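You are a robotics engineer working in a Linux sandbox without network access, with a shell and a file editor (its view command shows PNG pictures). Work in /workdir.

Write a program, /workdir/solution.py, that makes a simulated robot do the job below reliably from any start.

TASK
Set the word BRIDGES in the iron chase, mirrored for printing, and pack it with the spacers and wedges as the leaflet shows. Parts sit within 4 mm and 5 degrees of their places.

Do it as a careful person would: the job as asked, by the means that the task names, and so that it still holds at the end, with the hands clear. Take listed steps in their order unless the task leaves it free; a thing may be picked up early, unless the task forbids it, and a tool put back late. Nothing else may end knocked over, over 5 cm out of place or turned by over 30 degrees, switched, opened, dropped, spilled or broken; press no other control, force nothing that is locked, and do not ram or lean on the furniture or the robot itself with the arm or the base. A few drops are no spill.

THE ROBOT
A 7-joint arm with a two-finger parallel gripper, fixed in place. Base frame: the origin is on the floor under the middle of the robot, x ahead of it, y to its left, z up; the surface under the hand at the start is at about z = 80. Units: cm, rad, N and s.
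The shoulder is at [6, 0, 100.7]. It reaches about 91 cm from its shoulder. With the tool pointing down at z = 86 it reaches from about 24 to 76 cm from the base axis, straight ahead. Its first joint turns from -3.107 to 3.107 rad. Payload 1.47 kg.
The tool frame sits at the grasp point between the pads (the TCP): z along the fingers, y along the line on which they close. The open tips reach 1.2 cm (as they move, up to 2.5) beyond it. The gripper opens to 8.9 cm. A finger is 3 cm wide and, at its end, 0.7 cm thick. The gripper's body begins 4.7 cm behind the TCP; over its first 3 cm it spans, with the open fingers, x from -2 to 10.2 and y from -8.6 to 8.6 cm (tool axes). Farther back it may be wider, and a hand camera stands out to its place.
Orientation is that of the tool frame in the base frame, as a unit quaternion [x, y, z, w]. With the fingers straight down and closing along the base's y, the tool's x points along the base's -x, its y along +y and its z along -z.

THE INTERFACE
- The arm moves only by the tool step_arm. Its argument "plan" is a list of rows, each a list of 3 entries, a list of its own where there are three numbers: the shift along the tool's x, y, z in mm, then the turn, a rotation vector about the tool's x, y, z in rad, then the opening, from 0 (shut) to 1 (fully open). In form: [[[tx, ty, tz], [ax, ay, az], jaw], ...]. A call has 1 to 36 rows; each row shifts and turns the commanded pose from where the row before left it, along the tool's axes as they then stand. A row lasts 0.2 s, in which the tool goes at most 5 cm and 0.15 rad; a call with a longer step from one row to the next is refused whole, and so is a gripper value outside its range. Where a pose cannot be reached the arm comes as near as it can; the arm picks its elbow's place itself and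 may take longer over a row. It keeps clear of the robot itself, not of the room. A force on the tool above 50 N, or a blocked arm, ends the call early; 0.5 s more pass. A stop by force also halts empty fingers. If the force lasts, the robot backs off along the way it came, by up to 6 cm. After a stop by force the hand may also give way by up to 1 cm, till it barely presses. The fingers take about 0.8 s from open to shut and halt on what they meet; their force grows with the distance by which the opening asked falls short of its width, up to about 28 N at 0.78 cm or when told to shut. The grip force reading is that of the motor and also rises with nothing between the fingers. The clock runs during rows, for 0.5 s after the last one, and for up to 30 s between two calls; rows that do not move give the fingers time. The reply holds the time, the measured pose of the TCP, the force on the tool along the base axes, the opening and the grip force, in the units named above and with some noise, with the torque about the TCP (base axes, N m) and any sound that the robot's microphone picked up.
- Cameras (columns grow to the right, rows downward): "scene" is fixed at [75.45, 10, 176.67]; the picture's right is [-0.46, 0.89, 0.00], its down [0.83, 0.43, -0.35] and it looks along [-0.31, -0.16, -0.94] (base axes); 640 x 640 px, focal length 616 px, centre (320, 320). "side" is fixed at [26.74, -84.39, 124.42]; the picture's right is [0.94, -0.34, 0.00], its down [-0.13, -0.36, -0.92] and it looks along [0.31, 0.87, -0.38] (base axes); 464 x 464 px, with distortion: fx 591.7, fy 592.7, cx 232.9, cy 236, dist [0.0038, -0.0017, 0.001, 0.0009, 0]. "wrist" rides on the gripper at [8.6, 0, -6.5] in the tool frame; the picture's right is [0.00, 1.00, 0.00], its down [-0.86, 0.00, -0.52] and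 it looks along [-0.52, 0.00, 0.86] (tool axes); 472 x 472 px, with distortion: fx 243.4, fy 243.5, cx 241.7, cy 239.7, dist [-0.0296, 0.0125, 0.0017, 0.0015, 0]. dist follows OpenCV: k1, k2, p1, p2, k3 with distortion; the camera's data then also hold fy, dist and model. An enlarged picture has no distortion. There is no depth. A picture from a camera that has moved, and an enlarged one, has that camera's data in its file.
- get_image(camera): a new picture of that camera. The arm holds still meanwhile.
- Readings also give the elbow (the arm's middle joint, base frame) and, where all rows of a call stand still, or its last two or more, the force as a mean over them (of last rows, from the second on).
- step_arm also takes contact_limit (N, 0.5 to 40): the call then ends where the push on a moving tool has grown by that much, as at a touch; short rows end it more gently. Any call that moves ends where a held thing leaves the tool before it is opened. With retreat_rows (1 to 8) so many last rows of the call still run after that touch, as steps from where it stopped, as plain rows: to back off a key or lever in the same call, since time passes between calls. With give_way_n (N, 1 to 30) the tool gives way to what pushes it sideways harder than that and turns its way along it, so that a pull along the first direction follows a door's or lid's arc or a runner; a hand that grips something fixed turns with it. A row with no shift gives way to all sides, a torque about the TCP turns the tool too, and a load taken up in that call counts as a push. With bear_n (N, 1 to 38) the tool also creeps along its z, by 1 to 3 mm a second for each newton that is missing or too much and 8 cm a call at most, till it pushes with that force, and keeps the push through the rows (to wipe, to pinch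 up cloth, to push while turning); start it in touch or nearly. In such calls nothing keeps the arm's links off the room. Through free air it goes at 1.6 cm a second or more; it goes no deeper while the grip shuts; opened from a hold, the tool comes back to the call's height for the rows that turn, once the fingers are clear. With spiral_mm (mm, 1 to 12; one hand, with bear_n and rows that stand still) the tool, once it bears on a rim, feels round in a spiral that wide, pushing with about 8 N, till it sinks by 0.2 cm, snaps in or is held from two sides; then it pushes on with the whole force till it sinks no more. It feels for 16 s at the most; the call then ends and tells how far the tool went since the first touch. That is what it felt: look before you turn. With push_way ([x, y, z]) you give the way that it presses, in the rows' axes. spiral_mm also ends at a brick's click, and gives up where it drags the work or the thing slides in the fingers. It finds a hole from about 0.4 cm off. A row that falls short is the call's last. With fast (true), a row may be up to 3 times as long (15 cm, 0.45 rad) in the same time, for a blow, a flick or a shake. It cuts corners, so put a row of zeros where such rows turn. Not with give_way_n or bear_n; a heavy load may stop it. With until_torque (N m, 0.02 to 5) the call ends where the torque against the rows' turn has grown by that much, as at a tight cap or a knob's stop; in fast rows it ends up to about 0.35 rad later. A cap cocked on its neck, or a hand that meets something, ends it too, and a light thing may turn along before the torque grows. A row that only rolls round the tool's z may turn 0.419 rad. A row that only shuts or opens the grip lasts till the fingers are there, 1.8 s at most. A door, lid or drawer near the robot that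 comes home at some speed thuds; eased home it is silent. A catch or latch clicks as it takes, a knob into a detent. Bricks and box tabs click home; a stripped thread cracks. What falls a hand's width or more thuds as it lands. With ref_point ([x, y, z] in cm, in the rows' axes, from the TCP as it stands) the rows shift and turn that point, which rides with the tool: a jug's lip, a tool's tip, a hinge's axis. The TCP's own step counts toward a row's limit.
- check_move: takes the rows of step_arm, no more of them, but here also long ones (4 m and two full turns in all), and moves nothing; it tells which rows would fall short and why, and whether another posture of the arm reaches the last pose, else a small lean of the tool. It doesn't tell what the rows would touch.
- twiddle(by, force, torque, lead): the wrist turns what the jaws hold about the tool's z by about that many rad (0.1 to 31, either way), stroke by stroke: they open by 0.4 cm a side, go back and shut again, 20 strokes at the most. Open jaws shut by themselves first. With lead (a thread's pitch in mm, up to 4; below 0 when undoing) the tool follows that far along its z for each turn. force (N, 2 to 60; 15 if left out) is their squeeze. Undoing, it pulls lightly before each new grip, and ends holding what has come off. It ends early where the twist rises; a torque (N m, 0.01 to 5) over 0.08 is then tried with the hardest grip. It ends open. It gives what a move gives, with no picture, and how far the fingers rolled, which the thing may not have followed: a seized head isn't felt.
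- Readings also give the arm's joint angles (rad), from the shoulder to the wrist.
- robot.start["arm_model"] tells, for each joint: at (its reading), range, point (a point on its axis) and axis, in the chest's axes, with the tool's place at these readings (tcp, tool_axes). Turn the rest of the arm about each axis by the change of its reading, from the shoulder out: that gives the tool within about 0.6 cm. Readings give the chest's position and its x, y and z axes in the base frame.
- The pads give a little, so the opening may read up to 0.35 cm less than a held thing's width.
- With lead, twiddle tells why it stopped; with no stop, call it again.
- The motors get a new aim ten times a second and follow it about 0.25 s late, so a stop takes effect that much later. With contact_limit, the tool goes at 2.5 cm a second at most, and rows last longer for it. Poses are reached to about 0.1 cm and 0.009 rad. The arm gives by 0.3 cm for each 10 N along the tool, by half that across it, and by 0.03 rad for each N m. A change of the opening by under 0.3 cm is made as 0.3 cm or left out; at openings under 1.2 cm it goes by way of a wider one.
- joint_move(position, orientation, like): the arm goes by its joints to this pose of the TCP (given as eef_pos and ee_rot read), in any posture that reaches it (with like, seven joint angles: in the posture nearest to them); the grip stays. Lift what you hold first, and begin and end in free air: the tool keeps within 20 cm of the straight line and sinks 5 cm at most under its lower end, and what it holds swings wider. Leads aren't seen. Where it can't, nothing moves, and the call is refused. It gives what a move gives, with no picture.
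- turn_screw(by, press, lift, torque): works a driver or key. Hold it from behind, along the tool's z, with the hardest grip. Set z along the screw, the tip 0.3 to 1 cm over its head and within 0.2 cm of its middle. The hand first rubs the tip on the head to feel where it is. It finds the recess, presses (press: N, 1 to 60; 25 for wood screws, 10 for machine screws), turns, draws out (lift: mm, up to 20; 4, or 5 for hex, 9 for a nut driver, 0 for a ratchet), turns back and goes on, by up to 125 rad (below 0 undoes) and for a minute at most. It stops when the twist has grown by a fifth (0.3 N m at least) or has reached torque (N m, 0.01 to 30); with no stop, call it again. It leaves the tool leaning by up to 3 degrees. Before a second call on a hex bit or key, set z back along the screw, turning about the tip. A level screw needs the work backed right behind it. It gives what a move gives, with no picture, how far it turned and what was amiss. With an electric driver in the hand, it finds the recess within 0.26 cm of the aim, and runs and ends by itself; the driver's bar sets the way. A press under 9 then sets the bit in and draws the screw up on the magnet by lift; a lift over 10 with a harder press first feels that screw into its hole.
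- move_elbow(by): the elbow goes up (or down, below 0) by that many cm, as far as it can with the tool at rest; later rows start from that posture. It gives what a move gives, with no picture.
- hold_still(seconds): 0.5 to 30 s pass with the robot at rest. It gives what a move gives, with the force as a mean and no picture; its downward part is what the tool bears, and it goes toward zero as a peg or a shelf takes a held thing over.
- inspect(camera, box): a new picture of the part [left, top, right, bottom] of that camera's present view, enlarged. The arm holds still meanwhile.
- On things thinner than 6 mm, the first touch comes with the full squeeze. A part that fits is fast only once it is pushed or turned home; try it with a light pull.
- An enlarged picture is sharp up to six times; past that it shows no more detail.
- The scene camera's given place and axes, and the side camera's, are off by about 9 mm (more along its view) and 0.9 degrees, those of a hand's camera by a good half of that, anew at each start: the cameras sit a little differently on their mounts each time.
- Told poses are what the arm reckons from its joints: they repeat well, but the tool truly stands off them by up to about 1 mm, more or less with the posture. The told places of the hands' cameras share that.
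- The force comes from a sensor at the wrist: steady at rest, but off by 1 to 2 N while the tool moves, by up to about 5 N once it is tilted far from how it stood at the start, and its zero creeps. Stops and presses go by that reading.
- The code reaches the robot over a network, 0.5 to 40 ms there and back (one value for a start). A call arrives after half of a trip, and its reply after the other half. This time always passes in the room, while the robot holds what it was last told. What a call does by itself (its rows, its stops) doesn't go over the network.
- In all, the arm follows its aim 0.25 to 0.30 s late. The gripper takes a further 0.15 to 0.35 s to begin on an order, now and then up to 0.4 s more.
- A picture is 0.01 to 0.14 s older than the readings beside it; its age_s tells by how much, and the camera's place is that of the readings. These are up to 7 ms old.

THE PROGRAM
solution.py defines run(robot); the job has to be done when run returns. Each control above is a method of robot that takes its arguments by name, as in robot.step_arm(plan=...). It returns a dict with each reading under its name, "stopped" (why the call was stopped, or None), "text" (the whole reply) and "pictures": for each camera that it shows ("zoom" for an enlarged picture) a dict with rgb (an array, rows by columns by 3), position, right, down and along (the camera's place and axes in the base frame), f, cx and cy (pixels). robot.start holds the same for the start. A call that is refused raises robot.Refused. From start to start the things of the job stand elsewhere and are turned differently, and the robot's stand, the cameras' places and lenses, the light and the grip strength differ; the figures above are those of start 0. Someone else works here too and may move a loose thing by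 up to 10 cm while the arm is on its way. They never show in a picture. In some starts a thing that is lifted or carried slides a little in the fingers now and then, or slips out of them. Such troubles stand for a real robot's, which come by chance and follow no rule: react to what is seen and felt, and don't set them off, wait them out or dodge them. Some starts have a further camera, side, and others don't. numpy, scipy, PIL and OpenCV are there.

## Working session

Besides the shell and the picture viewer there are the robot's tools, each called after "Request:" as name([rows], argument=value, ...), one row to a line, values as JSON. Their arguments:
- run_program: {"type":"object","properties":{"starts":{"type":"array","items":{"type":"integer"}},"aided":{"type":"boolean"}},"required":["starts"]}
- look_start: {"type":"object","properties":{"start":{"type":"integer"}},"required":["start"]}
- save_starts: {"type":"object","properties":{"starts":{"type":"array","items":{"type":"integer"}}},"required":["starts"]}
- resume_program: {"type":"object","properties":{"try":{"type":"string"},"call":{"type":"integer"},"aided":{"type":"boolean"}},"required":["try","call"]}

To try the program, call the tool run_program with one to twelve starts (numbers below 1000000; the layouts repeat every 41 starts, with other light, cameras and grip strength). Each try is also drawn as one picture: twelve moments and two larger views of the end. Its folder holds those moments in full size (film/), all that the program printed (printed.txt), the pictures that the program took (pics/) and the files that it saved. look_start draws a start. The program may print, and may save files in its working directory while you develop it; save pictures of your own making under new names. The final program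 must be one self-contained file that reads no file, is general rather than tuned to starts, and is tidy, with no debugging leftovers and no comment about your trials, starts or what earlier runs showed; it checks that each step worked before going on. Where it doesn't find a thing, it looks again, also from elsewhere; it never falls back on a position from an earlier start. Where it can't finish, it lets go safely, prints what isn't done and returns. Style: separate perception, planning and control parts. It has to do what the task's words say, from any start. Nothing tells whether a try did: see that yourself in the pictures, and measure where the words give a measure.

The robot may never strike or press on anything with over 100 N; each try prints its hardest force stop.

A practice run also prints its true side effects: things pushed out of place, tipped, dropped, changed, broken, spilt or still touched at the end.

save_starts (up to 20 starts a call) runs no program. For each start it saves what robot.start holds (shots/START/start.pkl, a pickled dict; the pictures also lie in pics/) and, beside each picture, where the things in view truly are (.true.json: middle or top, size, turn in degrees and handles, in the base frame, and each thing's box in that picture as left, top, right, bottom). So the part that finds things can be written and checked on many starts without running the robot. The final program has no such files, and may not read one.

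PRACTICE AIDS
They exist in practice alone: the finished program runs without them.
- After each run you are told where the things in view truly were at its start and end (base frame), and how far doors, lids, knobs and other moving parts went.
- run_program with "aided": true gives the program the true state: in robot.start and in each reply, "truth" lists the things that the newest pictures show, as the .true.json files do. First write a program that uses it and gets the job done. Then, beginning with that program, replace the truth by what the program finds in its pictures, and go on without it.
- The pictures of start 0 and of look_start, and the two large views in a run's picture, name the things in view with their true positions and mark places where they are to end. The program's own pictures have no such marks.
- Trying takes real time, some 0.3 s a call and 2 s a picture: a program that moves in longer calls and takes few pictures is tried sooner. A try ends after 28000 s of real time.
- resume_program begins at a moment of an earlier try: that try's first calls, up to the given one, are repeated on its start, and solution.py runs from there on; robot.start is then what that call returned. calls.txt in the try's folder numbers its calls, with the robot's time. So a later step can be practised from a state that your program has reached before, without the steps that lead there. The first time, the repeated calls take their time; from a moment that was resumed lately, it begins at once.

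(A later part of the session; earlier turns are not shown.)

```bash
cd /workdir && cat src/head.py src/geometry.py src/hand.py src/control.py dev/trace.py dev/ctx.sh
```

```text
"""Sets the word BRIDGES in the chase and packs it with the spacers and wedges.

The parts of this file: geometry, models of the things, perception, planning, control, the job.
Lengths are in cm and angles in rad.  A pose is a 4 x 4 matrix in the robot's base frame.
"""
import itertools
from dataclasses import dataclass, field, replace

import cv2
import numpy as np
from scipy import ndimage
from scipy.spatial.transform import Rotation
from head import *
# ======================================================================================
# Geometry
# ======================================================================================

X, Y, Z = np.eye(3)


def unit(v):
    v = np.asarray(v, float)
    return v / (np.linalg.norm(v, axis=-1, keepdims=True) + 1e-12)


def wrap(angle):
    return (angle + np.pi) % (2 * np.pi) - np.pi


def spin(rotvec):
    return Rotation.from_rotvec(rotvec).as_matrix()


def rotvec_of(matrix):
    return Rotation.from_matrix(matrix).as_rotvec()


def swing(a, b):
    """The smallest rotation that turns the unit vector a into b."""
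    axis = np.cross(a, b)
    return spin(unit(axis) * np.arctan2(np.linalg.norm(axis), a @ b))


def make_pose(position=(0, 0, 0), rotation=np.eye(3)):
    position, rotation = np.asarray(position, float), np.asarray(rotation, float)
    pose = np.zeros(np.broadcast_shapes(position.shape[:-1], rotation.shape[:-2]) + (4, 4))
    pose[..., :3, :3], pose[..., :3, 3], pose[..., 3, 3] = rotation, position, 1
    return pose


def inverse(pose):
    return np.linalg.inv(pose)


def carry(pose, points):
    """Points given in the frame of a pose, in the frame that the pose is given in."""
    return np.asarray(points, float) @ pose[:3, :3].T + pose[:3, 3]


def shifted(pose, shift):
    return make_pose(pose[:3, 3] + shift, pose[:3, :3])


def turned_about(pose, point, rotvec):
    rotation = spin(rotvec)
    return make_pose(point - rotation @ point, rotation) @ pose


def yaw_of(pose):
    return np.arctan2(pose[1, 0], pose[0, 0])


def tilt_of(pose):
    return np.arccos(np.clip(pose[2, 2], -1, 1))


def pointing(heading, lean=(0, 0)):
    """Tool axes: fingers down, camera side towards the heading, then leaning by a level rotation vector."""
    c, s = np.cos(heading), np.sin(heading)
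    return spin([*lean, 0]) @ np.array([[c, s, 0], [s, -c, 0], [0, 0, -1]])


def stance_of(tool, near=None):
    """A tool pose as (x, y, z, heading, lean x, lean y), its heading within half a turn of near."""
    lean = swing(-Z, tool[:3, 2])
    side = lean.T @ tool[:3, 0]
    near = np.arctan2(tool[1, 3], tool[0, 3]) if near is None else near
    return np.r_[tool[:3, 3], near + wrap(np.arctan2(side[1], side[0]) - near), rotvec_of(lean)[:2]]


def pose_of(stance):
    return make_pose(stance[:3], pointing(stance[3], stance[4:]))


def between(a, b, step, turn):
    """Evenly spaced stances after a, up to b."""
    count = int(np.ceil(max(np.linalg.norm((b - a)[:3]) / step,
                            (abs(b[3] - a[3]) + np.linalg.norm((b - a)[4:])) / turn, 1)))
    return [a + (b - a) * (i + 1) / count for i in range(count)]


class Boxes:
    """A set of oriented boxes."""

    def __init__(self, centres=(), axes=(), halves=()):
        self.centres, self.axes = np.reshape(centres, (-1, 3)), np.reshape(axes, (-1, 3, 3))
        self.halves = np.reshape(halves, (-1, 3))

    @classmethod
    def spanning(cls, *spans):
        """Axis-parallel boxes, each given as (x0, x1, y0, y1, z0, z1)."""
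        spans = np.reshape(spans, (-1, 3, 2))
        return cls(spans.mean(2), np.tile(np.eye(3), (len(spans), 1, 1)), np.ptp(spans, axis=2) / 2)

    def __len__(self):
        return len(self.centres)

    def __add__(self, other):
        return Boxes(np.r_[self.centres, other.centres], np.r_[self.axes, other.axes], np.r_[self.halves, other.halves])

    def grown(self, margin):
        return Boxes(self.centres, self.axes, self.halves + margin)

    def placed(self, poses):
        """The set at one pose, or a copy of it at each of several poses."""
        poses = np.reshape(poses, (-1, 1, 4, 4))
        centres = (poses[..., :3, :3] @ self.centres[..., None])[..., 0] + poses[..., :3, 3]
        return Boxes(centres, poses[..., :3, :3] @ self.axes, np.tile(self.halves, (len(poses), 1)))

    def corners(self):
        signs = np.array(list(itertools.product((-1, 1), repeat=3)))
        return self.centres[:, None] + (signs * self.halves[:, None]) @ self.axes.transpose(0, 2, 1)

    def lowest(self):
        return (self.centres[:, 2] - (np.abs(self.axes[:, 2]) * self.halves).sum(1)).min()

    def distances(self, points):
        """Distance of each point (rows) from each box (columns), below zero inside."""
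        out = np.abs(np.einsum('pbi,bij->pbj', points[:, None] - self.centres, self.axes)) - self.halves
        return np.linalg.norm(np.maximum(out, 0), axis=2) + np.minimum(out.max(2), 0)

    def gaps(self, other, most):
        """For each box, its clearance from the other set (separating axes), counted up to most."""
        result = np.full(len(self), float(most))
        i, j = np.nonzero(other.distances(self.centres) - np.linalg.norm(self.halves, axis=1)[:, None] < most)
        a, b = self.axes[i].transpose(0, 2, 1), other.axes[j].transpose(0, 2, 1)
        normals = np.concatenate([a, b, unit(np.cross(a[:, :, None], b[:, None]).reshape(-1, 9, 3) + 1e-7)], 1)
        apart = (np.abs(normals @ (self.centres[i] - other.centres[j])[..., None])
                 - np.abs(normals @ self.axes[i]) @ self.halves[i][..., None]
                 - np.abs(normals @ other.axes[j]) @ other.halves[j][..., None])
        np.minimum.at(result, i, apart.max(axis=(1, 2), initial=-np.inf))
        return result

    def clearances(self, poses, other, most):
        """The set's clearance from the other set at each of several poses."""
        return self.placed(poses).gaps(other, most).reshape(-1, len(self)).min(1, initial=most)

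    def hide(self, eye, points, slack=0.08):
        """Which points have a box between them and the eye."""
        rays = eye - points
        origin = np.einsum('pbi,bij->pbj', points[:, None] - self.centres, self.axes)
        way = np.einsum('pi,bij->pbj', unit(rays), self.axes) + 1e-9
        a, b = (-self.halves - origin) / way, (self.halves - origin) / way
        enter = np.maximum(np.minimum(a, b).max(2), 0)
        leave = np.minimum(np.maximum(a, b).min(2), np.linalg.norm(rays, axis=1)[:, None])
        return (leave - enter > slack).any(1)
from geometry import *
# ======================================================================================
# Models of the hand and the things
# ======================================================================================

WIDEST_GAP = 8.89
FINGER_HALF_WIDTH = 1.5


def tip_reach(gap):
    """How far the fingertips stand beyond the TCP; they swing on links 5.5 cm long."""
    return np.sqrt(5.5 ** 2 - (3.5465 - (WIDEST_GAP - gap) / 2) ** 2) - 3.0


def finger_boxes(gap):
    tip, pad = tip_reach(gap), gap / 2
    steps = [(FINGER_HALF_WIDTH, 0.82, 0, 0.75), (FINGER_HALF_WIDTH, 1.45, 0.75, 3.2), (1.7, 2.6, 3.2, 4.8)]
    return Boxes.spanning(*[(-half, half, side * pad, side * (pad + thick), tip - start, tip - end)
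                            for half, thick, start, end in steps for side in (-1, 1)])


def palm_boxes(gap):
    """The finger links and the gripper's body."""
    return Boxes.spanning((-1.9, 1.9, -gap / 2 - 4.2, gap / 2 + 4.2, -9.5, tip_reach(gap) - 4.8),
                          (-3.8, 3.8, -5.3, 5.3, -15, -5.7))


def wrist_boxes():
    """The connector, the camera, its bracket and the wrist."""
    return Boxes.spanning((-6.8, -3.8, -1.8, 1.8, -12.5, -7.8), (6.8, 10.3, -1.8, 1.8, -8.7, -4.7),
                          (3.8, 9.5, -1.8, 1.8, -13, -7), (-5, 5, -5, 5, -29, -15))


def hand_boxes(gap):
    return finger_boxes(gap) + palm_boxes(gap) + wrist_boxes()
from planning import *
# ======================================================================================
# Control
# ======================================================================================


class Arm:
    """Turns stances into rows and keeps track of where the arm was sent and where it is."""

    def __init__(self, robot):
        self.robot = robot
        self.read(robot.start)
        self.opening = self.gap
        azimuth = np.arctan2(self.tool[1, 3], self.tool[0, 3])
        self.aim = stance_of(self.tool, azimuth - robot.start['joint angles'][6])

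    def read(self, reply):
        self.tool = make_pose(reply['eef_pos'], Rotation.from_quat(reply['ee_rot']).as_matrix())
        self.gap, self.force = reply['finger_gap'], np.array(reply['force'])
        self.reply = reply

    def rows(self, stances):
        poses = [pose_of(s) for s in [self.aim, *stances]]
        steps = [inverse(a) @ b for a, b in zip(poses, poses[1:])]
        jaw = float(np.clip(self.opening / WIDEST_GAP, 0, 1))
        return [[(10 * s[:3, 3]).tolist(), rotvec_of(s[:3, :3]).tolist(), jaw] for s in steps]

    def spread(self, way, step, turn):
        """Stances along a way, with a rest at each of its corners."""
        return [s for a, b in zip([self.aim, *way], way) for s in between(a, b, step, turn) + [b]]

    def can_follow(self, way):
        stances = [s for a, b in zip([self.aim, *way], way) for s in between(a, b, 20, 0.6)]
        return not self.robot.check_move(plan=self.rows(stances)).get('would fall short')

    def follow(self, way, step=4.0, turn=0.14, limit=None):
        """Goes through the stances of a way.  Returns whether it got to the end without a stop."""
        stances = self.spread(way, step, turn)
        for first in range(0, len(stances), 36):
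            batch = stances[first:first + 36]
            guard = {} if limit is None else {'contact_limit': limit}
            self.read(self.robot.step_arm(plan=self.rows(batch), **guard))
            if self.reply['stopped']:
                self.aim = self.stop_point([self.aim, *batch])
                return False
            self.aim = batch[-1]
            error = stance_of(self.tool, self.aim[3]) - self.aim
            self.aim = self.aim + error * (1 if np.linalg.norm(error[:3]) > 0.3 else 0.3)
        return True

    def stop_point(self, stances):
        """Where on its way the commanded pose was left by a stop."""
        way = np.array([s for a, b in zip(stances, stances[1:]) for s in between(a, b, 0.02, 0.002)])
        here = stance_of(self.tool, way[np.argmin(np.linalg.norm(way[:, :3] - self.tool[:3, 3], axis=1)), 3])
        misses = np.linalg.norm((way - here) * [1, 1, 1, 10, 10, 10], axis=1)
        return way[np.argmin(misses)] if misses.min() < 0.4 else here

    @property
    def wound_up(self):
        """Whether the shoulder has drifted far round from the way to the hand."""
        return abs(self.reply['joint angles'][0] - np.arctan2(self.tool[1, 3], self.tool[0, 3])) > 1.3

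    def unwind(self, stance):
        """Goes by the joints to a stance, with the elbow straight over the way to the hand."""
        tool, azimuth = pose_of(stance), float(np.arctan2(stance[1], stance[0]))
        try:
            self.read(self.robot.joint_move(position=tool[:3, 3].tolist(),
                                            orientation=Rotation.from_matrix(tool[:3, :3]).as_quat().tolist(),
                                            like=[azimuth, 0.0, 0.0, 1.5, 0.0, 1.5, azimuth - float(stance[3])]))
        except self.robot.Refused:
            return
        self.aim = stance_of(self.tool, stance[3])

    def set_gap(self, gap):
        self.opening = gap
        self.read(self.robot.step_arm(plan=self.rows([self.aim])))
        return self.gap

    def picture(self, camera, box):
        return self.robot.inspect(camera=camera, box=[int(round(b)) for b in box])['pictures']['zoom']
from job import *
import pickle, time, traceback
np.set_printoptions(precision=2, suppress=True, linewidth=220)
_L = open('trace.txt', 'w'); _S = dict(depth=0, truth={}, calls=0, t=0, views=[], comp=None)
def _log(*a): print(f"{_S['calls']:4d} {_S['t']:5.0f} " + ' ' * _S['depth'] + ' '.join(str(x) for x in a), file=_L, flush=True)
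def _nm(t): return t.shape.name if isinstance(t, Thing) else getattr(t, 'name', '')
def _true(t):
    c = [x for x in _S['truth'].get(t.shape.name.lower(), [])]
    if not c: return ''
    x = min(c, key=lambda x: np.linalg.norm(t.centre - x['centre'])); return f" true-off {t.centre - x['centre']} yaw {x.get('yaw')} tilt {x.get('tilt')}"
def _th(t): return f"{t.shape.name} {t.centre} yaw {np.degrees(yaw_of(t.pose)):.0f} tilt {np.degrees(tilt_of(t.pose)):.0f} m{t.match:.2f}/{t.evidence:.0f}" + _true(t)
class _Robot:
    def __init__(s, r): s.r = r; s.start = r.start; s.Refused = r.Refused
    def __getattr__(s, n):
        def f(**k):
            r = getattr(s.r, n)(**k); _S['calls'] += 1; _S['t'] = r.get('t', _S['t'])
            T = {}
            for x in r.get('truth', []):
                if 'centre' in x: T.setdefault(x['name'].replace(' block', '').replace('iron ', ''), []).append(x)
            _S['truth'].update(T)
            if n == 'step_arm' and (r['stopped'] or 'contact_limit' in k):
                _log(f"> {len(k['plan'])}r lim {k.get('contact_limit')} at {r['eef_pos']} F {r['force']} gap {r['finger_gap']}", str(r['stopped'] or '')[:110])
            if 'joint angles' in r: _S['q'] = np.round(r['joint angles'], 1)
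            if n == 'joint_move': _log('joint_move', _S['q'])
            if n == 'check_move' and r.get('would fall short'): _log('> short', str(r['would fall short'])[:160])
            return r
        return f
def _wrap(cls, name, after=None):
    old = getattr(cls, name)
    def f(self, *a, **k):
        _log(name, *[_nm(x) for x in a if _nm(x)]); _S['depth'] += 1; t0 = time.process_time()
        try:
            r = old(self, *a, **k)
            if after: after(self, r, *a)
            return r
        except Setback as e: _log('SETBACK', e.args[1]); raise
        finally: _S['depth'] -= 1
    setattr(cls, name, f)
def _parts(s, *a):
    for p in s.scene.parts: _log(_th(p))
    _log('clutter', s.scene.clutter.centres[:, :2].round(0).tolist()[:12], len(s.scene.clutter))
def _forme(s, *a):
    c = _S['comp']; o = []
    for sl, p in assign(c.slots, c.scene).items():
        if p and c.scene.in_chase(p, 1):
            e = sl.error(p, c.chase); ok = sl.is_filled_by(p, c.chase)
            o.append(f"{sl.name.replace('letter ', '')} {e[0][0]:.2f},{e[0][1]:.2f}" + (f",z{e[0][2]:.2f}" if abs(e[0][2]) > .1 else '') + (f" {np.degrees(e[1]).round(0)}" if np.linalg.norm(e[1]) > .025 else '') + (f' m{p.match:.2f}' if p.match < .65 else '') + ('' if ok else ' NOT'))
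    _log('FORME', ' | '.join(o))
_wrap(Scout, 'find_bench', lambda s, r: [_log(_th(t)) for t in vars(s.scene.bench).values()] if r else 0)
_wrap(Scout, 'survey', _parts); _wrap(Scout, 'examine', lambda s, r, p, *a: _log(_th(p), len(r), 'views')); _wrap(Scout, 'check_forme', _forme)
_wrap(Compositor, 'pick', lambda s, r, p, *a: _log(r and f"gap {s.arm.gap} open {s.mover.grip.opening:.1f} stance {s.arm.aim} q {_S['q']}"))
for _n in 'advance set_in put_down snug push recover set_aside'.split(): _wrap(Compositor, _n)
_fit_held = fit_held
def fit_held(part, view):
    r = _fit_held(part, view); d = inverse(view.tool) @ r.pose @ inverse(part.pose) @ view.tool
    _log('held', view.tool[:3, :3].T @ (r.centre - part.centre), np.degrees(rotvec_of(d[:3, :3])).round(1), _th(r)); return r
_refit = Scout.refit_chase
def _rf(s, v):
    b = s.scene.bench.chase.pose.copy(); r = _refit(s, v); c = s.scene.bench.chase
    _log('chase', r, (c.pose - b)[:2, 3], f'{np.degrees(yaw_of(c.pose) - yaw_of(b)):.1f} m{c.match:.2f}'); return r
Scout.refit_chase = _rf
_snap = Scout.snap
def _sn(s, point, radius):
    old = s.arm.picture; got = []
    s.arm.picture = lambda *a: got.append(old(*a)) or got[0]
    v = _snap(s, point, radius); del s.arm.picture
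    p = dict(got[0]); p['rgb'] = cv2.imencode('.jpg', p['rgb'], [1, 97, cv2.IMWRITE_JPEG_SAMPLING_FACTOR, cv2.IMWRITE_JPEG_SAMPLING_FACTOR_444])[1]
    sc = s.scene; b = sc.bench
    _S['views'].append(dict(call=_S['calls'], pic=p, tool=s.arm.tool.copy(), gap=s.arm.gap, mount=s.lens.mount.copy(), told=s.lens.told, white=s.lens.white,
        parts=[(PARTS.index(t.shape), t.pose.copy()) for t in sc.parts], bench=b and [t.pose.copy() for t in vars(b).values()], truth=dict(_S['truth']), radius=radius))
    return v
Scout.snap = _sn
_init = Compositor.__init__
def _in(s, r): _init(s, r); _S['comp'] = s
Compositor.__init__ = _in
_run = run
def run(robot):
    try: _run(_Robot(robot))
    except Exception: _log(traceback.format_exc()); print(traceback.format_exc()[-700:])
    print('calls', _S['calls'], 't', _S['t'], 'cpu', round(time.process_time()))
    pickle.dump(_S['views'], open('views.pkl', 'wb'))
#!/bin/bash
# ctx.sh run from to : trace lines between call numbers
awk -v a=$2 -v b=$3 '$1>=a && $1<=b' runs/$1/trace.txt | grep -v -E '^ *[0-9]+ +[0-9]+ +(letter .|long|short) .*m0\.[6-9].* tilt 0$|clutter' | sed -E 's/stopped in row ([0-9]+): the force on the tool changed.*/STOP \1/; s/ +/ /g' | cut -c1-${4:-170}
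```

```bash
cd /workdir && cat src/parts.py src/vision.py
```

```text
from hand import *
WOOD, BARE, INK, RED, BRASS, STEEL, GREEN = range(7)


@dataclass
class Marks:
    """Sample points on a thing.  An edge mark has a direction, a face mark a colour."""
    points: np.ndarray
    ways: np.ndarray
    normals: np.ndarray     # two for each mark; it shows where either is turned to the eye
    colours: np.ndarray     # -1 on edges
    weights: np.ndarray

    def __add__(self, other):
        return Marks(*[np.concatenate(pair) for pair in zip(vars(self).values(), vars(other).values())])

    def __getitem__(self, which):
        return Marks(*[column[which] for column in vars(self).values()])

    def placed(self, pose):
        turn = pose[:3, :3].T
        return Marks(carry(pose, self.points), self.ways @ turn, self.normals @ turn, self.colours, self.weights)


def joined(pieces):
    return sum(pieces[1:], pieces[0])


def edge_marks(a, b, normals, spacing=0.14, weight=1.0):
    """Marks along a straight edge, short of its corners."""
    a, b = np.array(a, float), np.array(b, float)
    length = np.linalg.norm(b - a)
    count = int(np.clip(length / spacing, 1, 44))
    along = 0.5 + (1 - min(0.24 / length, 0.5)) * ((np.arange(count) + 0.5) / count - 0.5)
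    return Marks(a + along[:, None] * (b - a), np.tile(unit(b - a), (count, 1)),
                 np.broadcast_to(np.array(normals, float), (count, 2, 3)), np.full(count, -1),
                 np.full(count, weight * np.sqrt(length / count * spacing)))


def face_marks(points, normal, colours, weight):
    count = len(points)
    return Marks(np.array(points, float), np.zeros((count, 3)), np.broadcast_to(np.array(normal, float), (count, 2, 3)),
                 np.broadcast_to(colours, count), np.full(count, weight / count))


def grid(xs, ys, zs):
    return np.array(list(itertools.product(np.atleast_1d(xs), np.atleast_1d(ys), np.atleast_1d(zs))), float)


def block_marks(span, colour, skip=()):
    """Edges and faces of an axis-parallel block, without the faces whose normals are in skip."""
    span = np.reshape(span, (3, 2)).astype(float)
    pieces = []
    for (i, j), (si, sj) in itertools.product(((0, 1), (0, 2), (1, 2)), itertools.product((0, 1), repeat=2)):
        ends = span.T.copy()
        ends[:, i], ends[:, j] = span[i, si], span[j, sj]
        pieces.append(edge_marks(*ends, [np.eye(3)[i] * (2 * si - 1), np.eye(3)[j] * (2 * sj - 1)]))
    for i, side in itertools.product(range(3), (0, 1)):
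        normal = np.eye(3)[i] * (2 * side - 1)
        if not any(normal @ other > 0.5 for other in skip):
            axes = [np.linspace(lo + 0.3, hi - 0.3, int(np.clip((hi - lo) / 0.6, 2, 14))) for lo, hi in span]
            axes[i] = span[i, side]
            pieces.append(face_marks(grid(*axes), normal, colour, 0.5 * np.delete(np.ptp(span, axis=1), i).sum()))
    return joined(pieces)


def border_marks(half_x, half_y, z, facing):
    """A level rectangle's edges; facing gives, from a side's outward normal, the normal that makes it show."""
    corners = [np.array([sx * half_x, sy * half_y, z]) for sx, sy in ((1, -1), (1, 1), (-1, 1), (-1, -1))]
    return joined([edge_marks(a, b, facing(unit(np.cross(b - a, Z))))
                   for a, b in zip(corners, corners[1:] + corners[:1])])


@dataclass(eq=False)
class Shape:
    """A rigid thing in its own frame: z up from the middle of its foot, x along it or across a letter."""
    name: str
    kind: str
    size: tuple
    boxes: Boxes        # what the hand has to keep clear of
    solid: Boxes        # what blocks the view
    marks: Marks
    handle: tuple = ()          # the span of the block that the fingers may pinch
    symmetric: bool = True      # the same after half a turn about z

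    @property
    def radius(self):
        return np.hypot(*self.size[:2]) / 2

    def centre(self, pose):
        return carry(pose, Z * self.size[2] / 2)


# The mirrored glyphs as strokes with rounded corners, and the widths of their blocks.
GLYPHS = {
    'B': (2.6, [[(.87, -1.8), (.87, 1.8)], [(1.14, 1.53), (-.77, 1.53), (-.77, .09), (1.14, .09)],
                [(1.14, .09), (-.87, .09), (-.87, -1.53), (1.14, -1.53)]]),
    'R': (2.7, [[(.92, -1.8), (.92, 1.8)], [(1.19, 1.53), (-.82, 1.53), (-.82, -.09), (1.19, -.09)],
                [(.07, 0), (-.95, -1.66)]]),
    'I': (1.3, [[(0, -1.8), (0, 1.8)]]),
    'D': (2.8, [[(.97, -1.8), (.97, 1.8)], [(1.24, 1.53), (-.97, 1.53), (-.97, -1.53), (1.24, -1.53)]]),
    'G': (2.9, [[(-1.09, .92), (-.8, 1.53), (1.02, 1.53), (1.02, -1.53), (-1.02, -1.53), (-1.02, .11)],
                [(-1.29, -.15), (.16, -.15)]]),
    'E': (2.2, [[(.68, -1.8), (.68, 1.8)], [(.95, 1.53), (-.95, 1.53)], [(.95, .06), (-.68, .06)],
                [(.95, -1.53), (-.95, -1.53)]]),
    'S': (2.4, [[(-.84, .92), (-.55, 1.53), (.77, 1.53), (.77, 0), (-.77, 0), (-.77, -1.53), (.55, -1.53),
                 (.84, -.92)]])}
LETTER_LENGTH, LETTER_HEIGHT, LETTER_SHOULDER = 4.0, 2.3, 2.0


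def glyph_mask(strokes):
    """A glyph drawn at 100 pixels a cm about the middle of a 500 pixel square; rows go along y."""
    mask = np.zeros((500, 500), np.uint8)
    for stroke in map(np.array, strokes):
        line = [stroke[0]]
        for a, b, c in zip(stroke, stroke[1:], stroke[2:]):
            p, q = (b + (end - b) * min(0.5, 0.65 / np.linalg.norm(end - b)) for end in (a, c))
            line += [(1 - t) ** 2 * p + 2 * t * (1 - t) * b + t * t * q for t in np.linspace(0.01, 0.99, 9)]
        line = np.array(line + [stroke[-1]])
        ways = unit(np.diff(line, axis=0))
        across = unit(np.r_[ways[:1], ways[:-1] + ways[1:], ways[-1:]])[:, ::-1] * [0.265, -0.265]
        outline = np.r_[line + across, (line - across)[::-1]]
        cv2.fillPoly(mask, [np.round((outline * 100 + 250) * 16).astype(np.int32)], 1, shift=4)
    return mask


def letter_shape(letter):
    width, strokes = GLYPHS[letter]
    mask = glyph_mask(strokes)
    body = (-width / 2, width / 2, -LETTER_LENGTH / 2, LETTER_LENGTH / 2, 0, LETTER_SHOULDER)
    pieces = [block_marks(body, WOOD, skip=[Z])]
    for contour in cv2.findContours(mask, cv2.RETR_LIST, cv2.CHAIN_APPROX_NONE)[0]:
        line = np.c_[(contour[:, 0] - 250) / 100, np.full(len(contour), LETTER_HEIGHT)]
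        ahead, behind = unit(np.roll(line, -8, 0) - line), unit(line - np.roll(line, 8, 0))
        keep = np.flatnonzero((ahead * behind).sum(1) > 0.85)[::13]
        pieces.append(Marks(line[keep], unit(ahead + behind)[keep], np.tile(Z, (len(keep), 2, 1)),
                            np.full(len(keep), -1), np.full(len(keep), 0.14)))
    points = grid(np.arange(0.1 - width / 2, width / 2, 0.2), np.arange(-1.9, 2, 0.2), LETTER_HEIGHT)
    depth = ndimage.distance_transform_edt(mask) - ndimage.distance_transform_edt(1 - mask)
    depth = depth[tuple(np.round(points[:, 1::-1] * 100 + 250).astype(int).T)] / 100
    pieces += [face_marks(points[depth > 0.14], Z, INK, 8), face_marks(points[depth < -0.14], Z, BARE, 8)]
    return Shape(f'letter {letter}', 'letter', (width, LETTER_LENGTH, LETTER_HEIGHT),
                 Boxes.spanning(body, (0.15 - width / 2, width / 2 - 0.15, -1.8, 1.8, 1, LETTER_HEIGHT)),
                 Boxes.spanning(body), joined(pieces), body, symmetric=letter in 'IS')


def spacer_shape(name, length):
    body = (-length / 2, length / 2, -0.65, 0.65, 0, 1.6)
    boxes = Boxes.spanning(body)
    return Shape(name, 'spacer', (length, 1.3, 1.6), boxes, boxes, block_marks(body, RED), body)


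def wedge_shape(name, length):
    """A steel bar that narrows towards its foot, with a brass knob on a neck."""
    bar, foot = (-length / 2, length / 2, -0.75, 0.75, 0.9, 1.4), (-length / 2, length / 2, -0.57, 0.57, 0, 0.9)
    neck, knob = (-0.55, 0.55, -0.38, 0.38, 1.4, 2.25), (-1.3, 1.3, -0.6, 0.6, 2.25, 3.87)
    rounded_knob = (-1.24, 1.24, -0.54, 0.54, 2.31, 3.81)
    bar_marks, foot_marks = block_marks(bar, STEEL, skip=[X, -X, Y, -Y]), block_marks(foot, STEEL, skip=[X, -X, Y, -Y, Z])
    knob_marks = block_marks(rounded_knob, BRASS)
    knob_marks.weights *= np.where(knob_marks.colours < 0, 0.6, 2)
    marks = bar_marks[bar_marks.points[:, 2] > 1.35] + foot_marks[foot_marks.points[:, 2] < 0.05] + knob_marks
    return Shape(name, 'wedge', (length, 1.5, 3.87), Boxes.spanning(bar, foot, neck, knob),
                 Boxes.spanning(bar, foot, neck, rounded_knob), marks, knob)


CHASE_SIZE, CHASE_ROOM, CHASE_FLOOR = (22.4, 10.7, 1.3), (20.06, 8.28), 0.37


def chase_shape():
    (long, wide, high), (room_long, room_wide) = np.array(CHASE_SIZE) / [2, 2, 1], np.array(CHASE_ROOM) / 2
    boxes = Boxes.spanning((-long, long, -wide, wide, 0, CHASE_FLOOR),
                           *[(-long, long, s * room_wide, s * wide, 0, high) for s in (-1, 1)],
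                           *[(s * room_long, s * long, -wide, wide, 0, high) for s in (-1, 1)])
    marks = (border_marks(room_long + 0.03, room_wide + 0.03, high - 0.02, lambda out: out)
             + border_marks(room_long, room_wide, 0.44, lambda out: -out)
             + border_marks(long, wide, high - 0.07, lambda out: -out)
             + face_marks(grid(np.linspace(-9, 9, 10), [-3, 0, 3], CHASE_FLOOR), Z, STEEL, 15)
             + face_marks(grid([-12.5, 12.5], np.linspace(-5, 5, 6), 0), Z, GREEN, 15))
    return Shape('chase', 'chase', CHASE_SIZE, boxes, boxes, marks)


def board_shape():
    body = Boxes.spanning((-34, 34, -9.5, 9.5, 0, 1.5))
    cover = face_marks(grid([-32, -26, -20, -14, 14, 20, 26, 32], [-8, -3, 3, 8], 1.5), Z, GREEN, 60)
    return Shape('board', 'board', (68, 19, 1.5), body, body, border_marks(33.8, 9.3, 1.5, lambda out: Z) + cover)


def leaflet_shape():
    """A sheet that slopes back along y from the middle of its lower edge, and the stand behind it."""
    slope = make_pose(0.5 * Z, spin(X * np.radians(60)))
    margins = face_marks(np.r_[grid([-20.5, 20.5], np.arange(-14, 15, 2), 0), grid(np.arange(-18, 19, 3), -14.5, 0)], Z, STEEL, 30)
    sheet = (border_marks(21, 15.05, 0, lambda out: Z) + margins).placed(slope @ make_pose(15.05 * Y))
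    solid = Boxes.spanning((-21, 21, 0, 30.1, -0.6, 0)).placed(slope)
    stand = Boxes.spanning((-21.3, 21.3, -0.3, 30.4, -1, 0.1)).placed(slope) + Boxes.spanning(
        (-21.3, 21.3, -0.5, 19.6, 0, 1.2), (-21.3, 21.3, 7, 19.6, 0, 12), (-21.3, 21.3, 13, 19.6, 0, 22))
    return Shape('leaflet', 'leaflet', (42, 19.3, 26.5), stand, solid, sheet, symmetric=False)


LETTERS = [letter_shape(letter) for letter in 'BRIDGES']
LONG_SPACER, SHORT_SPACER = spacer_shape('long spacer', 19.9), spacer_shape('short spacer', 4.0)
LONG_WEDGE, SHORT_WEDGE = wedge_shape('long wedge', 14.0), wedge_shape('short wedge', 3.8)
PARTS = [*LETTERS, LONG_SPACER, LONG_SPACER, SHORT_SPACER, LONG_WEDGE, SHORT_WEDGE]
CHASE, BOARD, LEAFLET = chase_shape(), board_shape(), leaflet_shape()


@dataclass(eq=False)
class Thing:
    """A shape at a pose, with how well the pictures bore that out."""
    shape: Shape
    pose: np.ndarray
    match: float = 1.0
    evidence: float = 0.0

    def adopt(self, other):
        vars(self).update(vars(other))

    def turned(self):
        """The thing after half a turn about its own z."""
        return Thing(self.shape, self.pose @ make_pose(rotation=spin(Z * np.pi)))

    @property
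    def centre(self):
        return self.shape.centre(self.pose)

    @property
    def boxes(self):
        return self.shape.boxes.placed(self.pose)

    @property
    def solid(self):
        return self.shape.solid.placed(self.pose)
from parts import *
# ======================================================================================
# Perception
# ======================================================================================


class Lens:
    """What is known of the wrist camera: where it sits on the hand, and its colour cast."""

    def __init__(self, picture, tool):
        self.told = inverse(tool) @ make_pose(picture['position'], picture_axes(picture))
        self.mount = self.told.copy()
        self.focal, self.centre = picture['f'], np.array([picture['cx'], picture['cy']])
        self.size = np.array(picture['rgb'].shape[1::-1])
        self.white = np.ones(3, np.float32)


def picture_axes(picture):
    return Rotation.from_matrix(np.array([picture['right'], picture['down'], picture['along']]).T).as_matrix()


def sample(image, pixels):
    pixels = np.asarray(pixels, np.float32)
    rows = pixels.reshape(len(pixels), -1, 2)
    values = cv2.remap(image, rows[..., 0], rows[..., 1], cv2.INTER_LINEAR, borderMode=cv2.BORDER_REPLICATE)
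    return values.reshape(pixels.shape[:-1] + image.shape[2:])


def ramp(values, zero, one):
    return np.clip((values - zero) / (one - zero), 0, 1)


def colour_maps(rgb, cell):
    """How well each pixel fits each colour of the marks; rgb is white-balanced, with cell cm to a pixel."""
    red, green, blue = np.moveaxis(rgb + 6, 2, 0)
    u, v = np.log(red / green), np.log(green / blue)
    warmth = np.maximum(red - blue, 0)
    window = np.ones((2 * int(0.5 / cell) + 1,) * 2, np.uint8)
    most, least = cv2.dilate(warmth, window), cv2.erode(warmth, window)
    ink = ramp((most - warmth) / (most - least + 0.25 * most + 3), 0.3, 0.55)
    is_green, is_red = ramp(u, -0.05, -0.18), ramp(u - 0.15 * v, 0.25, 0.36)
    wood = ramp(u, -0.02, 0.08) * ramp(v, 0.12, 0.25) * (1 - is_red)
    return np.array([wood, wood * (1 - ink), ink * (1 - is_green) * (1 - is_red), is_red,
                     ramp(v, 0.5, 0.75) * (1 - is_red), ramp(np.hypot(u, 0.6 * v), 0.25, 0.12), is_green])


class View:
    """An undistorted wrist picture and the pose of the hand that took it."""

    def __init__(self, picture, tool, gap, lens):
        self.lens, self.rgb = lens, picture['rgb'].astype(np.float32)
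        self.focal, self.centre = picture['f'], np.array([picture['cx'], picture['cy']]) - 0.5
        self.size = np.array(self.rgb.shape[1::-1])
        self.tool = make_pose(tool[:3, 3], picture_axes(picture) @ lens.told[:3, :3].T)
        self.hand = (finger_boxes(gap) + palm_boxes(gap)).placed(self.tool)
        grey = self.rgb.mean(2, keepdims=True)
        self.tones = np.dstack([grey, (self.rgb[..., :1] - self.rgb[..., 1:2]) * 0.9,
                                (grey - self.rgb[..., 2:]) * 1.1])
        self.clear = self.clear_of(self.hand)
        self.cache = {}

    def clear_of(self, boxes):
        """A picture that is 1 where none of the boxes is in the way."""
        clear = np.ones(self.rgb.shape[:2], np.float32)
        for corners in boxes.grown(0.25).corners():
            outline = cv2.convexHull(np.clip(self.project(corners), -2e4, 2e4).astype(np.int32))
            cv2.fillConvexPoly(clear, outline, 0)
        return cv2.erode(clear, np.ones((5, 5), np.uint8), borderValue=0)

    @property
    def eye(self):
        return self.tool @ self.lens.mount

    def project(self, points, eye=None):
        eye = self.eye if eye is None else eye
        local = (points - eye[:3, 3]) @ eye[:3, :3]
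        return local[..., :2] / np.maximum(local[..., 2:], 0.1) * self.focal + self.centre

    def scale(self, point):
        """Pixels for each cm at a point."""
        return self.focal / max((point - self.eye[:3, 3]) @ self.eye[:3, 2], 1)

    def frames(self, points, border=4):
        pixels = self.project(points)
        return ((pixels > border) & (pixels < self.size - 1 - border)).all(-1)

    def shows(self, points, blockers=Boxes()):
        return self.frames(points) & ~(self.hand.grown(0.1) + blockers).hide(self.eye[:3, 3], points)

    def facing(self, marks):
        """How squarely the better of each mark's faces is turned to the eye."""
        return (marks.normals * unit(self.eye[:3, 3] - marks.points)[..., None, :]).sum(-1).max(-1)

    def smooth(self, blur):
        key = round(float(blur), 1)
        if key not in self.cache:
            self.cache[key] = cv2.GaussianBlur(self.tones, (0, 0), key)
        return self.cache[key]

    def colours(self):
        if 'colours' not in self.cache:
            self.cache['colours'] = colour_maps(cv2.GaussianBlur(self.rgb, (0, 0), 1) / self.lens.white, 0.1)
        return self.cache['colours']

    def edges_near(self, marks, reach):
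        """For each edge mark: its normal in the picture, the offset of the best edge along it, its strength."""
        pixels = self.project(marks.points)
        ways = unit(self.project(marks.points + 0.01 * marks.ways) - pixels)
        normals = ways[:, ::-1] * [1, -1]
        step = max(0.5, reach / 6)
        offsets = np.arange(-10, 11) * step
        spots = (pixels[:, None, None] + offsets[:, None, None] * normals[:, None, None]
                 + np.array([[-1.5], [0], [1.5]]) * max(step, 1) * ways[:, None, None])
        patch = sample(self.smooth(2 ** round(np.log2(step)) * 0.8 + 0.4), spots)
        level = patch[..., 0].mean(axis=(1, 2))[:, None] + 25
        across = np.linalg.norm((patch[:, 2:] - patch[:, :-2]).mean(2), axis=2) / level
        along = np.linalg.norm(patch[:, 1:-1, 2] - patch[:, 1:-1, 0], axis=2) / level * step / (1.5 * max(step, 1))
        before, here, after = across[:, :-2], across[:, 1:-1], across[:, 2:]
        strength = here ** 2 / (here ** 2 + 4 * along[:, 1:-1] ** 2 + (0.04 * np.sqrt(step)) ** 2)
        strength *= (here >= before) & (here > after)
        places = offsets[2:-2] + step * np.clip(0.5 * (before - after) / np.minimum(before - 2 * here + after, -1e-9), -1, 1)
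        best = np.argmax(strength * here ** 0.3 * np.exp(-0.5 * (places / reach * 1.5) ** 2), axis=1)
        rows = np.arange(len(best))
        return normals, places[rows, best], strength[rows, best]


def showing(view, thing, blockers):
    """Which marks of a thing show in a view, and the marks where the thing stands."""
    marks = thing.shape.marks.placed(thing.pose)
    seen = (view.facing(marks) > np.where(marks.colours < 0, 0.03, 0.25)) & view.frames(marks.points)
    if seen.any():
        seen[seen] = view.shows(marks.points[seen], thing.solid.grown(-0.03) + blockers)
    return seen, marks


def nudged(pose, change):
    """A pose shifted along and turned about its own axes."""
    return pose @ make_pose(change[:3], spin(change[3:]))


def fit(thing, views, reaches, spread, blockers=Boxes(), lens_spread=None):
    """Moves a thing until its edges lie on those in the pictures.

    Reaches are the distances (cm) at which edges are sought, round after round.  Spread is how far the
    pose is expected to be off along and about its own axes.  With lens_spread the camera's place on the
    hand is fitted too.
    """
    if not views:
        return thing
    lens, start, mount = views[0].lens, thing.pose, views[0].lens.mount
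    spread = np.r_[spread, np.zeros(6) if lens_spread is None else lens_spread]
    free, change = np.flatnonzero(spread), np.zeros(12)
    thing = Thing(thing.shape, start)
    for reach in reaches:
        found = []
        for view in views:
            seen, marks = showing(view, thing, blockers)
            seen &= marks.colours < 0
            if seen.sum() > 5:
                scale = view.scale(thing.centre)
                pixels = max(reach * scale, 1.5)
                normals, offsets, strength = view.edges_near(marks[seen], pixels)
                aim = (view.project(marks.points[seen]) * normals).sum(1) + offsets
                found.append((view, thing.shape.marks.points[seen], normals, aim, scale,
                              strength * marks.weights[seen], np.full(len(aim), pixels / scale)))
        if not found:
            break

        def misses(c):
            pose, place = nudged(start, c[:6]), nudged(mount, c[6:])
            return np.concatenate([((view.project(carry(pose, points), view.tool @ place) * normals).sum(1) - aim) / scale
                                   for view, points, normals, aim, scale, *_ in found])

        trust, width = (np.concatenate([row[k] for row in found]) for k in (5, 6))
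        miss = misses(change)
        slopes = np.array([(misses(change + 1e-4 * np.eye(12)[k]) - miss) / 1e-4 for k in free]).T
        step = np.zeros(len(free))
        for _ in range(4):
            weights = trust / (0.5 * width) ** 2 / (1 + ((miss + slopes @ step) / (0.4 * width)) ** 2)
            step = -np.linalg.solve(slopes.T @ (slopes * weights[:, None]) + np.diag(spread[free] ** -2.0),
                                    slopes.T @ (weights * miss) + change[free] / spread[free] ** 2)
        change[free] += step
        thing.pose, lens.mount = nudged(start, change[:6]), nudged(mount, change[6:])
    return thing
```

```bash
cd /workdir && for s in 0 2 13 17; do echo "== $s"; grep -E 'SETBACK' runs/013_start$s/trace.txt | sed -E 's/ +/ /g' | uniq | cut -c1-120; done; dev/ctx.sh 013_start2 380 440 200
```

```text
== 0
 158 183 SETBACK the letter B slipped out
 466 598 SETBACK the long spacer slipped out
 500 629 SETBACK the letter I cannot be taken
 602 765 SETBACK the short spacer has slid in the fingers
== 2
 118 139 SETBACK the long spacer slipped out
 418 537 SETBACK the fingers met something beside the letter D
 429 550 SETBACK the fingers met something beside the letter D
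 440 562 SETBACK the fingers met something beside the letter D
 451 576 SETBACK the fingers met something beside the letter D
 575 752 SETBACK the fingers met something beside the letter D
 749 987 SETBACK the fingers met something beside the long spacer
 762 999 SETBACK the long spacer cannot be taken
== 13
 192 249 SETBACK the letter R is no longer there
 490 668 SETBACK the short spacer has slid in the fingers
 682 924 SETBACK the fingers met something beside the long spacer
 732 988 SETBACK the fingers met something beside the letter B
== 17
 385 483 > 12r lim 4 at [50.16, 13.69, 85.04] F [0.1, 0.0, -0.1] gap 5.25 
 387 486 gap 3.99 open 5.2 stance [50.13 13.71 88.05 -1.46 -0. 0. ] q [-1.7 -0.2 2. 2.2 0.2 0.9 1.6]
 387 486 set_in letter G
 390 492 held [-0.01 0. -0. ] [0. 0. 0.] letter G [61.94 -2.53 85.89] yaw -90 tilt 0 m0.56/13 true-off [ 0.04 0.07 -0.01] yaw -90.0 tilt 0
 390 492 chase True [-0. -0.01] 0.1 m0.71
 392 496 > 11r lim 2.5 at [61.99, -2.16, 85.92] F [0.4, 0.1, -0.2] gap 3.99 
 393 497 > 4r lim 2 at [61.91, -2.17, 85.64] F [0.3, 0.1, -0.1] gap 3.99 
 394 500 > 12r lim 1.3 at [61.85, -2.71, 85.62] F [0.2, 0.1, -0.4] gap 3.99 
 395 502 > 11r lim 2.0 at [61.85, -2.71, 85.47] F [0.2, 0.1, 0.4] gap 3.99 STOP 6
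 398 506 snug letter G letter G
 398 506 push letter G
 402 510 > 8r lim 3 at [58.11, -3.07, 85.51] F [0.4, 0.0, 0.0] gap 0.0 
 403 512 > 8r lim 2 at [59.41, -3.09, 85.54] F [0.2, 0.1, -0.2] gap 0.0 
 404 515 > 24r lim 1.2 at [59.82, -3.05, 85.58] F [-0.5, 0.3, -0.2] gap 0.0 STOP 10
 405 517 check_forme
 411 522 chase True [0.01 0.03] -0.1 m0.88
 411 522 FORME far spacer 0.05,0.03 | B -0.00,0.02 | R 0.01,0.04 | I 0.03,0.05 | D 0.05,-0.26 m0.36 NOT | G -0.05,0.01
 414 530 joint_move [-0. -0.4 0. 1.9 0. 1.7 0. ]
 414 530 advance letter D letter D
 414 530 snug letter D letter D
 414 530 push letter D
 418 537 > 8r lim 3 at [59.24, -5.94, 85.85] F [0.3, 0.0, 0.6] gap 0.0 STOP 8
 418 537 SETBACK the fingers met something beside the letter D
 418 537 SETBACK the fingers met something beside the letter D
 418 537 SETBACK the fingers met something beside the letter D
 418 537 recover chase
 419 538 check_forme
 425 543 chase True [-0.03 -0.03] 0.1 m0.86
 425 543 FORME far spacer 0.08,0.00 | B -0.01,0.00 | R 0.01,0.02 | I 0.04,0.03 | D 0.05,-0.26 m0.36 NOT | G -0.03,0.01
 425 543 advance letter D letter D
 425 543 snug letter D letter D
 425 543 push letter D
 429 550 > 8r lim 3 at [59.22, -6.05, 85.83] F [0.7, 0.0, 0.5] gap 0.0 STOP 8
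 429 550 SETBACK the fingers met something beside the letter D
 429 550 SETBACK the fingers met something beside the letter D
 429 550 SETBACK the fingers met something beside the letter D
 429 550 recover chase
 430 551 check_forme
 436 556 chase True [0.01 0. ] -0.0 m0.89
 436 556 FORME far spacer 0.07,0.01 | B -0.01,0.01 | R 0.00,0.02 | I 0.03,0.03 | D 0.06,-0.24 m0.36 NOT | G -0.03,0.01
 436 556 advance letter D letter D
 436 556 snug letter D letter D
 436 556 push letter D
 440 562 > 8r lim 3 at [59.22, -6.04, 85.85] F [-0.1, 0.0, 0.8] gap 0.0 STOP 8
 440 562 SETBACK the fingers met something beside the letter D
 440 562 SETBACK the fingers met something beside the letter D
 440 562 SETBACK the fingers met something beside the letter D
 440 562 recover chase
```

```bash
cd /workdir && dev/ctx.sh 013_start13 450 500 220; echo ...; dev/ctx.sh 013_start13 650 740 220
```

```text
 452 613 held [-0.05 0. 0.01] [0. 0.2 0. ] letter S [56.9 2.35 86.04] yaw -90 tilt 0 m0.65/15 true-off [-0. 0.05 0.04] yaw -90.0 tilt 0
 452 613 chase True [-0.04 0. ] -0.1 m0.81
 454 617 > 11r lim 2.5 at [56.91, 2.83, 85.95] F [0.5, 0.5, 0.0] gap 4.0 
 455 618 > 4r lim 2 at [56.91, 2.84, 85.73] F [0.6, 0.7, -0.1] gap 4.0 
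 456 621 > 11r lim 1.3 at [56.91, 2.23, 85.69] F [0.5, 0.6, 0.0] gap 4.0 
 457 623 > 12r lim 2.0 at [56.95, 2.23, 85.46] F [0.1, 0.6, 0.7] gap 4.0 STOP 7
 460 626 snug letter S letter S
 460 626 push letter S
 464 631 > 8r lim 3 at [53.17, 1.73, 85.47] F [0.6, 0.7, 0.1] gap 0.0 
 465 633 > 8r lim 2 at [54.42, 1.7, 85.52] F [0.4, 0.2, 0.2] gap 0.0 
 466 636 > 24r lim 1.2 at [54.85, 1.7, 85.49] F [0.1, 0.5, 0.1] gap 0.0 STOP 11
 467 638 check_forme
 473 642 chase True [0.02 0.03] 0.2 m0.87
 473 642 FORME far spacer -0.01,0.00 | B -0.05,0.00 | R -0.03,0.01 | I 0.01,0.02 | D 0.03,0.02 | G 0.02,0.02 | E 0.03,0.02 | S 0.01,0.01
 473 642 advance short spacer short spacer
 473 642 examine short spacer
 479 649 short spacer [ 48.91 -20.68 82.28] yaw 165 tilt 0 m0.87/12 true-off [ 0.01 0.02 -0.02] yaw -15.0 tilt 0 2 views
 479 649 pick short spacer
 485 661 > 11r lim 4 at [49.24, -19.63, 84.97] F [0.8, 0.3, 0.1] gap 5.25 
 487 665 gap 4.0 open 5.2 stance [ 49.21 -19.61 87.97 1.32 0. 0. ] q [-1.1 0.2 0.7 2.2 -0.1 0.9 -1.6]
 487 665 set_in short spacer
 490 668 held [-0.34 -0. 0.31] [0. 0.3 0. ] short spacer [56.86 3.85 85.28] yaw 0 tilt 0 m0.75/7 true-off [ 0.06 -0.35 -0.32] yaw 0.0 tilt 0
 490 668 chase True [ 0.09 -0.04] -0.1 m0.83
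 490 668 SETBACK the short spacer has slid in the fingers
 490 668 SETBACK the short spacer has slid in the fingers
 490 668 recover
 491 670 put_down
 492 670 held [-0.01 -0. 0. ] [ 0. -0. -0.] short spacer [56.88 3.77 88.31] yaw 0 tilt 0 m0.61/5 true-off [-0.02 -0.33 -0.29] yaw 0.0 tilt 0
 495 676 > 7r lim 3.0 at [48.55, 18.41, 85.73] F [0.5, 0.4, 0.1] gap 4.0 
 496 678 > 13r lim 2.0 at [48.61, 18.39, 84.96] F [0.8, 0.5, 0.6] gap 4.0 STOP 12
 499 682 advance short spacer short spacer
 499 682 examine short spacer
...
 651 880 chase True [-0.05 0.04] -0.0 m0.84
 651 880 FORME far spacer 0.00,-0.00 | B -0.01,0.01 m0.62 | R -0.02,0.01 | I 0.02,0.02 | D 0.05,0.01 | G 0.06,0.01 | E 0.05,0.01 | S 0.01,0.01 | short spacer -0.01,0.00 | near spacer 0.03,-0.01 [3. 0. 1.] | long wedge 0.
 654 889 joint_move [ 0. -0.4 0. 1.9 -0. 1.7 0. ]
 654 889 advance short wedge short wedge
 654 889 snug short wedge short wedge
 658 895 > 2r lim 7 at [57.91, 5.22, 88.73] F [1.0, 1.0, 0.7] gap 0.0 
 659 898 > 15r lim 6 at [58.01, 5.23, 88.23] F [1.0, 0.8, 1.8] gap 0.0 STOP 12
 660 899 check_forme
 666 904 chase True [-0.05 0.02] 0.1 m0.80
 666 904 FORME far spacer 0.01,-0.01 | B -0.03,0.00 | R -0.01,0.01 | I 0.02,0.01 | D 0.05,0.02 | G 0.04,0.02 | E 0.07,0.02 | S 0.01,0.02 | short spacer -0.01,0.00 | near spacer 0.03,0.01 [ 3. -0. 0.] | long wedge 0.07,0.
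 666 904 advance short wedge short wedge
 666 904 snug short wedge short wedge
 670 909 > 2r lim 7 at [57.85, 5.2, 88.63] F [1.2, 0.6, 0.8] gap 0.0 
 671 912 > 13r lim 6 at [57.85, 5.2, 88.23] F [0.7, 0.6, 1.0] gap 0.0 STOP 11
 672 913 check_forme
 678 918 chase True [-0.01 0. ] 0.0 m0.76
 678 918 FORME far spacer -0.02,-0.02 | B -0.05,-0.01 | R -0.03,-0.00 | I 0.01,0.00 | D 0.04,0.01 | G 0.04,0.02 | E 0.03,0.01 | S 0.03,0.01 | short spacer -0.01,0.00 | near spacer 0.01,0.00 [ 3. -0. 0.] NOT | long wedge 
 678 918 advance near spacer long spacer
 678 918 snug long spacer near spacer
 678 918 push long spacer
 682 924 > 8r lim 3 at [52.96, -4.08, 87.52] F [0.4, 0.6, 1.6] gap 0.0 STOP 3
 682 924 SETBACK the fingers met something beside the long spacer
 682 924 SETBACK the fingers met something beside the long spacer
 682 924 SETBACK the fingers met something beside the long spacer
 682 924 recover chase
 683 925 check_forme
 689 930 chase True [-0.01 0. ] -0.0 m0.78
 689 930 FORME far spacer -0.01,0.00 | B -0.04,0.01 | R -0.03,0.02 | I 0.01,0.02 | D 0.04,0.02 | G 0.04,0.03 | E 0.03,0.03 | S 0.03,0.03 | short spacer -0.01,-0.00 | near spacer -0.03,0.03 | long wedge 0.05,0.01 | short 
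 689 930 advance short wedge short wedge
 689 930 snug short wedge short wedge
 693 934 > 2r lim 7 at [57.85, 5.18, 88.6] F [1.1, 0.6, 0.4] gap 0.0 
 694 937 > 14r lim 6 at [57.89, 5.19, 88.22] F [1.0, 0.9, 0.6] gap 0.0 STOP 10
 695 938 check_forme
 701 943 chase True [ 0.03 -0. ] 0.0 m0.83
 701 943 FORME far spacer -0.01,0.00 | B -0.04,0.01 | R -0.03,0.02 | I 0.00,0.02 | D 0.03,0.02 | G 0.04,0.03 | E 0.02,0.03 | S 0.00,0.02 | short spacer -0.01,-0.00 | near spacer -0.04,0.01 | long wedge 0.05,0.00 | short 
 704 953 joint_move [ 0. -0.4 0. 1.9 -0. 1.7 0. ]
 704 953 advance short wedge short wedge
 704 953 snug short wedge short wedge
 708 959 > 2r lim 7 at [57.83, 5.3, 88.55] F [1.2, 0.8, 0.4] gap 0.0 
 709 961 > 14r lim 6 at [57.9, 5.33, 88.24] F [0.9, 0.7, 1.5] gap 0.0 STOP 11
 710 963 check_forme
 716 968 chase True [-0.03 0.01] 0.0 m0.78
 716 968 FORME far spacer -0.00,0.00 | B -0.03,0.01 | R -0.02,0.01 | I 0.01,0.02 | D 0.05,0.02 | G 0.04,0.03 | E 0.04,0.03 | S 0.02,0.03 | short spacer -0.01,-0.00 | near spacer -0.04,0.02 | long wedge 0.05,0.01 | short 
 716 968 advance short wedge short wedge
 716 968 snug short wedge short wedge
 720 972 > 2r lim 7 at [57.81, 5.22, 88.65] F [1.1, 1.1, 0.7] gap 0.0 
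 721 975 > 13r lim 6 at [57.84, 5.23, 88.22] F [0.6, 0.8, 1.6] gap 0.0 STOP 10
 722 976 check_forme
 728 982 chase True [-0. -0.01] -0.1 m0.78
 728 982 FORME far spacer -0.01,0.01 | B 0.03,-0.01,z0.18 [-1. -4. -0.] NOT | R -0.03,0.03 | I 0.01,0.02 | D 0.04,0.03 | G 0.04,0.04 | E 0.04,0.04 | S 0.01,0.03 | short spacer -0.01,-0.00 | near spacer -0.11,0.03,z0.15 |
 728 982 advance letter B letter B
 728 982 snug letter B letter B
 728 982 push letter B
 732 988 > 8r lim 3 at [54.33, -12.76, 85.92] F [0.7, 0.7, 1.2] gap 0.0 STOP 8
 732 988 SETBACK the fingers met something beside the letter B
 732 988 SETBACK the fingers met something beside the letter B
 732 988 SETBACK the fingers met something beside the letter B
 732 988 recover chase
 733 990 check_forme
 739 995 chase True [0.01 0. ] 0.1 m0.77
 739 995 FORME far spacer -0.02,-0.01 | B -0.05,0.00 | R -0.04,0.01 | I 0.01,0.02 | D 0.04,0.01 | G 0.04,0.02 | E 0.03,0.02 | S 0.03,0.02 | short spacer -0.01,-0.00 | near spacer -0.10,0.01,z0.15 | long wedge 0.03,0.01 |
 739 995 advance short wedge short wedge
 739 995 snug short wedge short wedge
```

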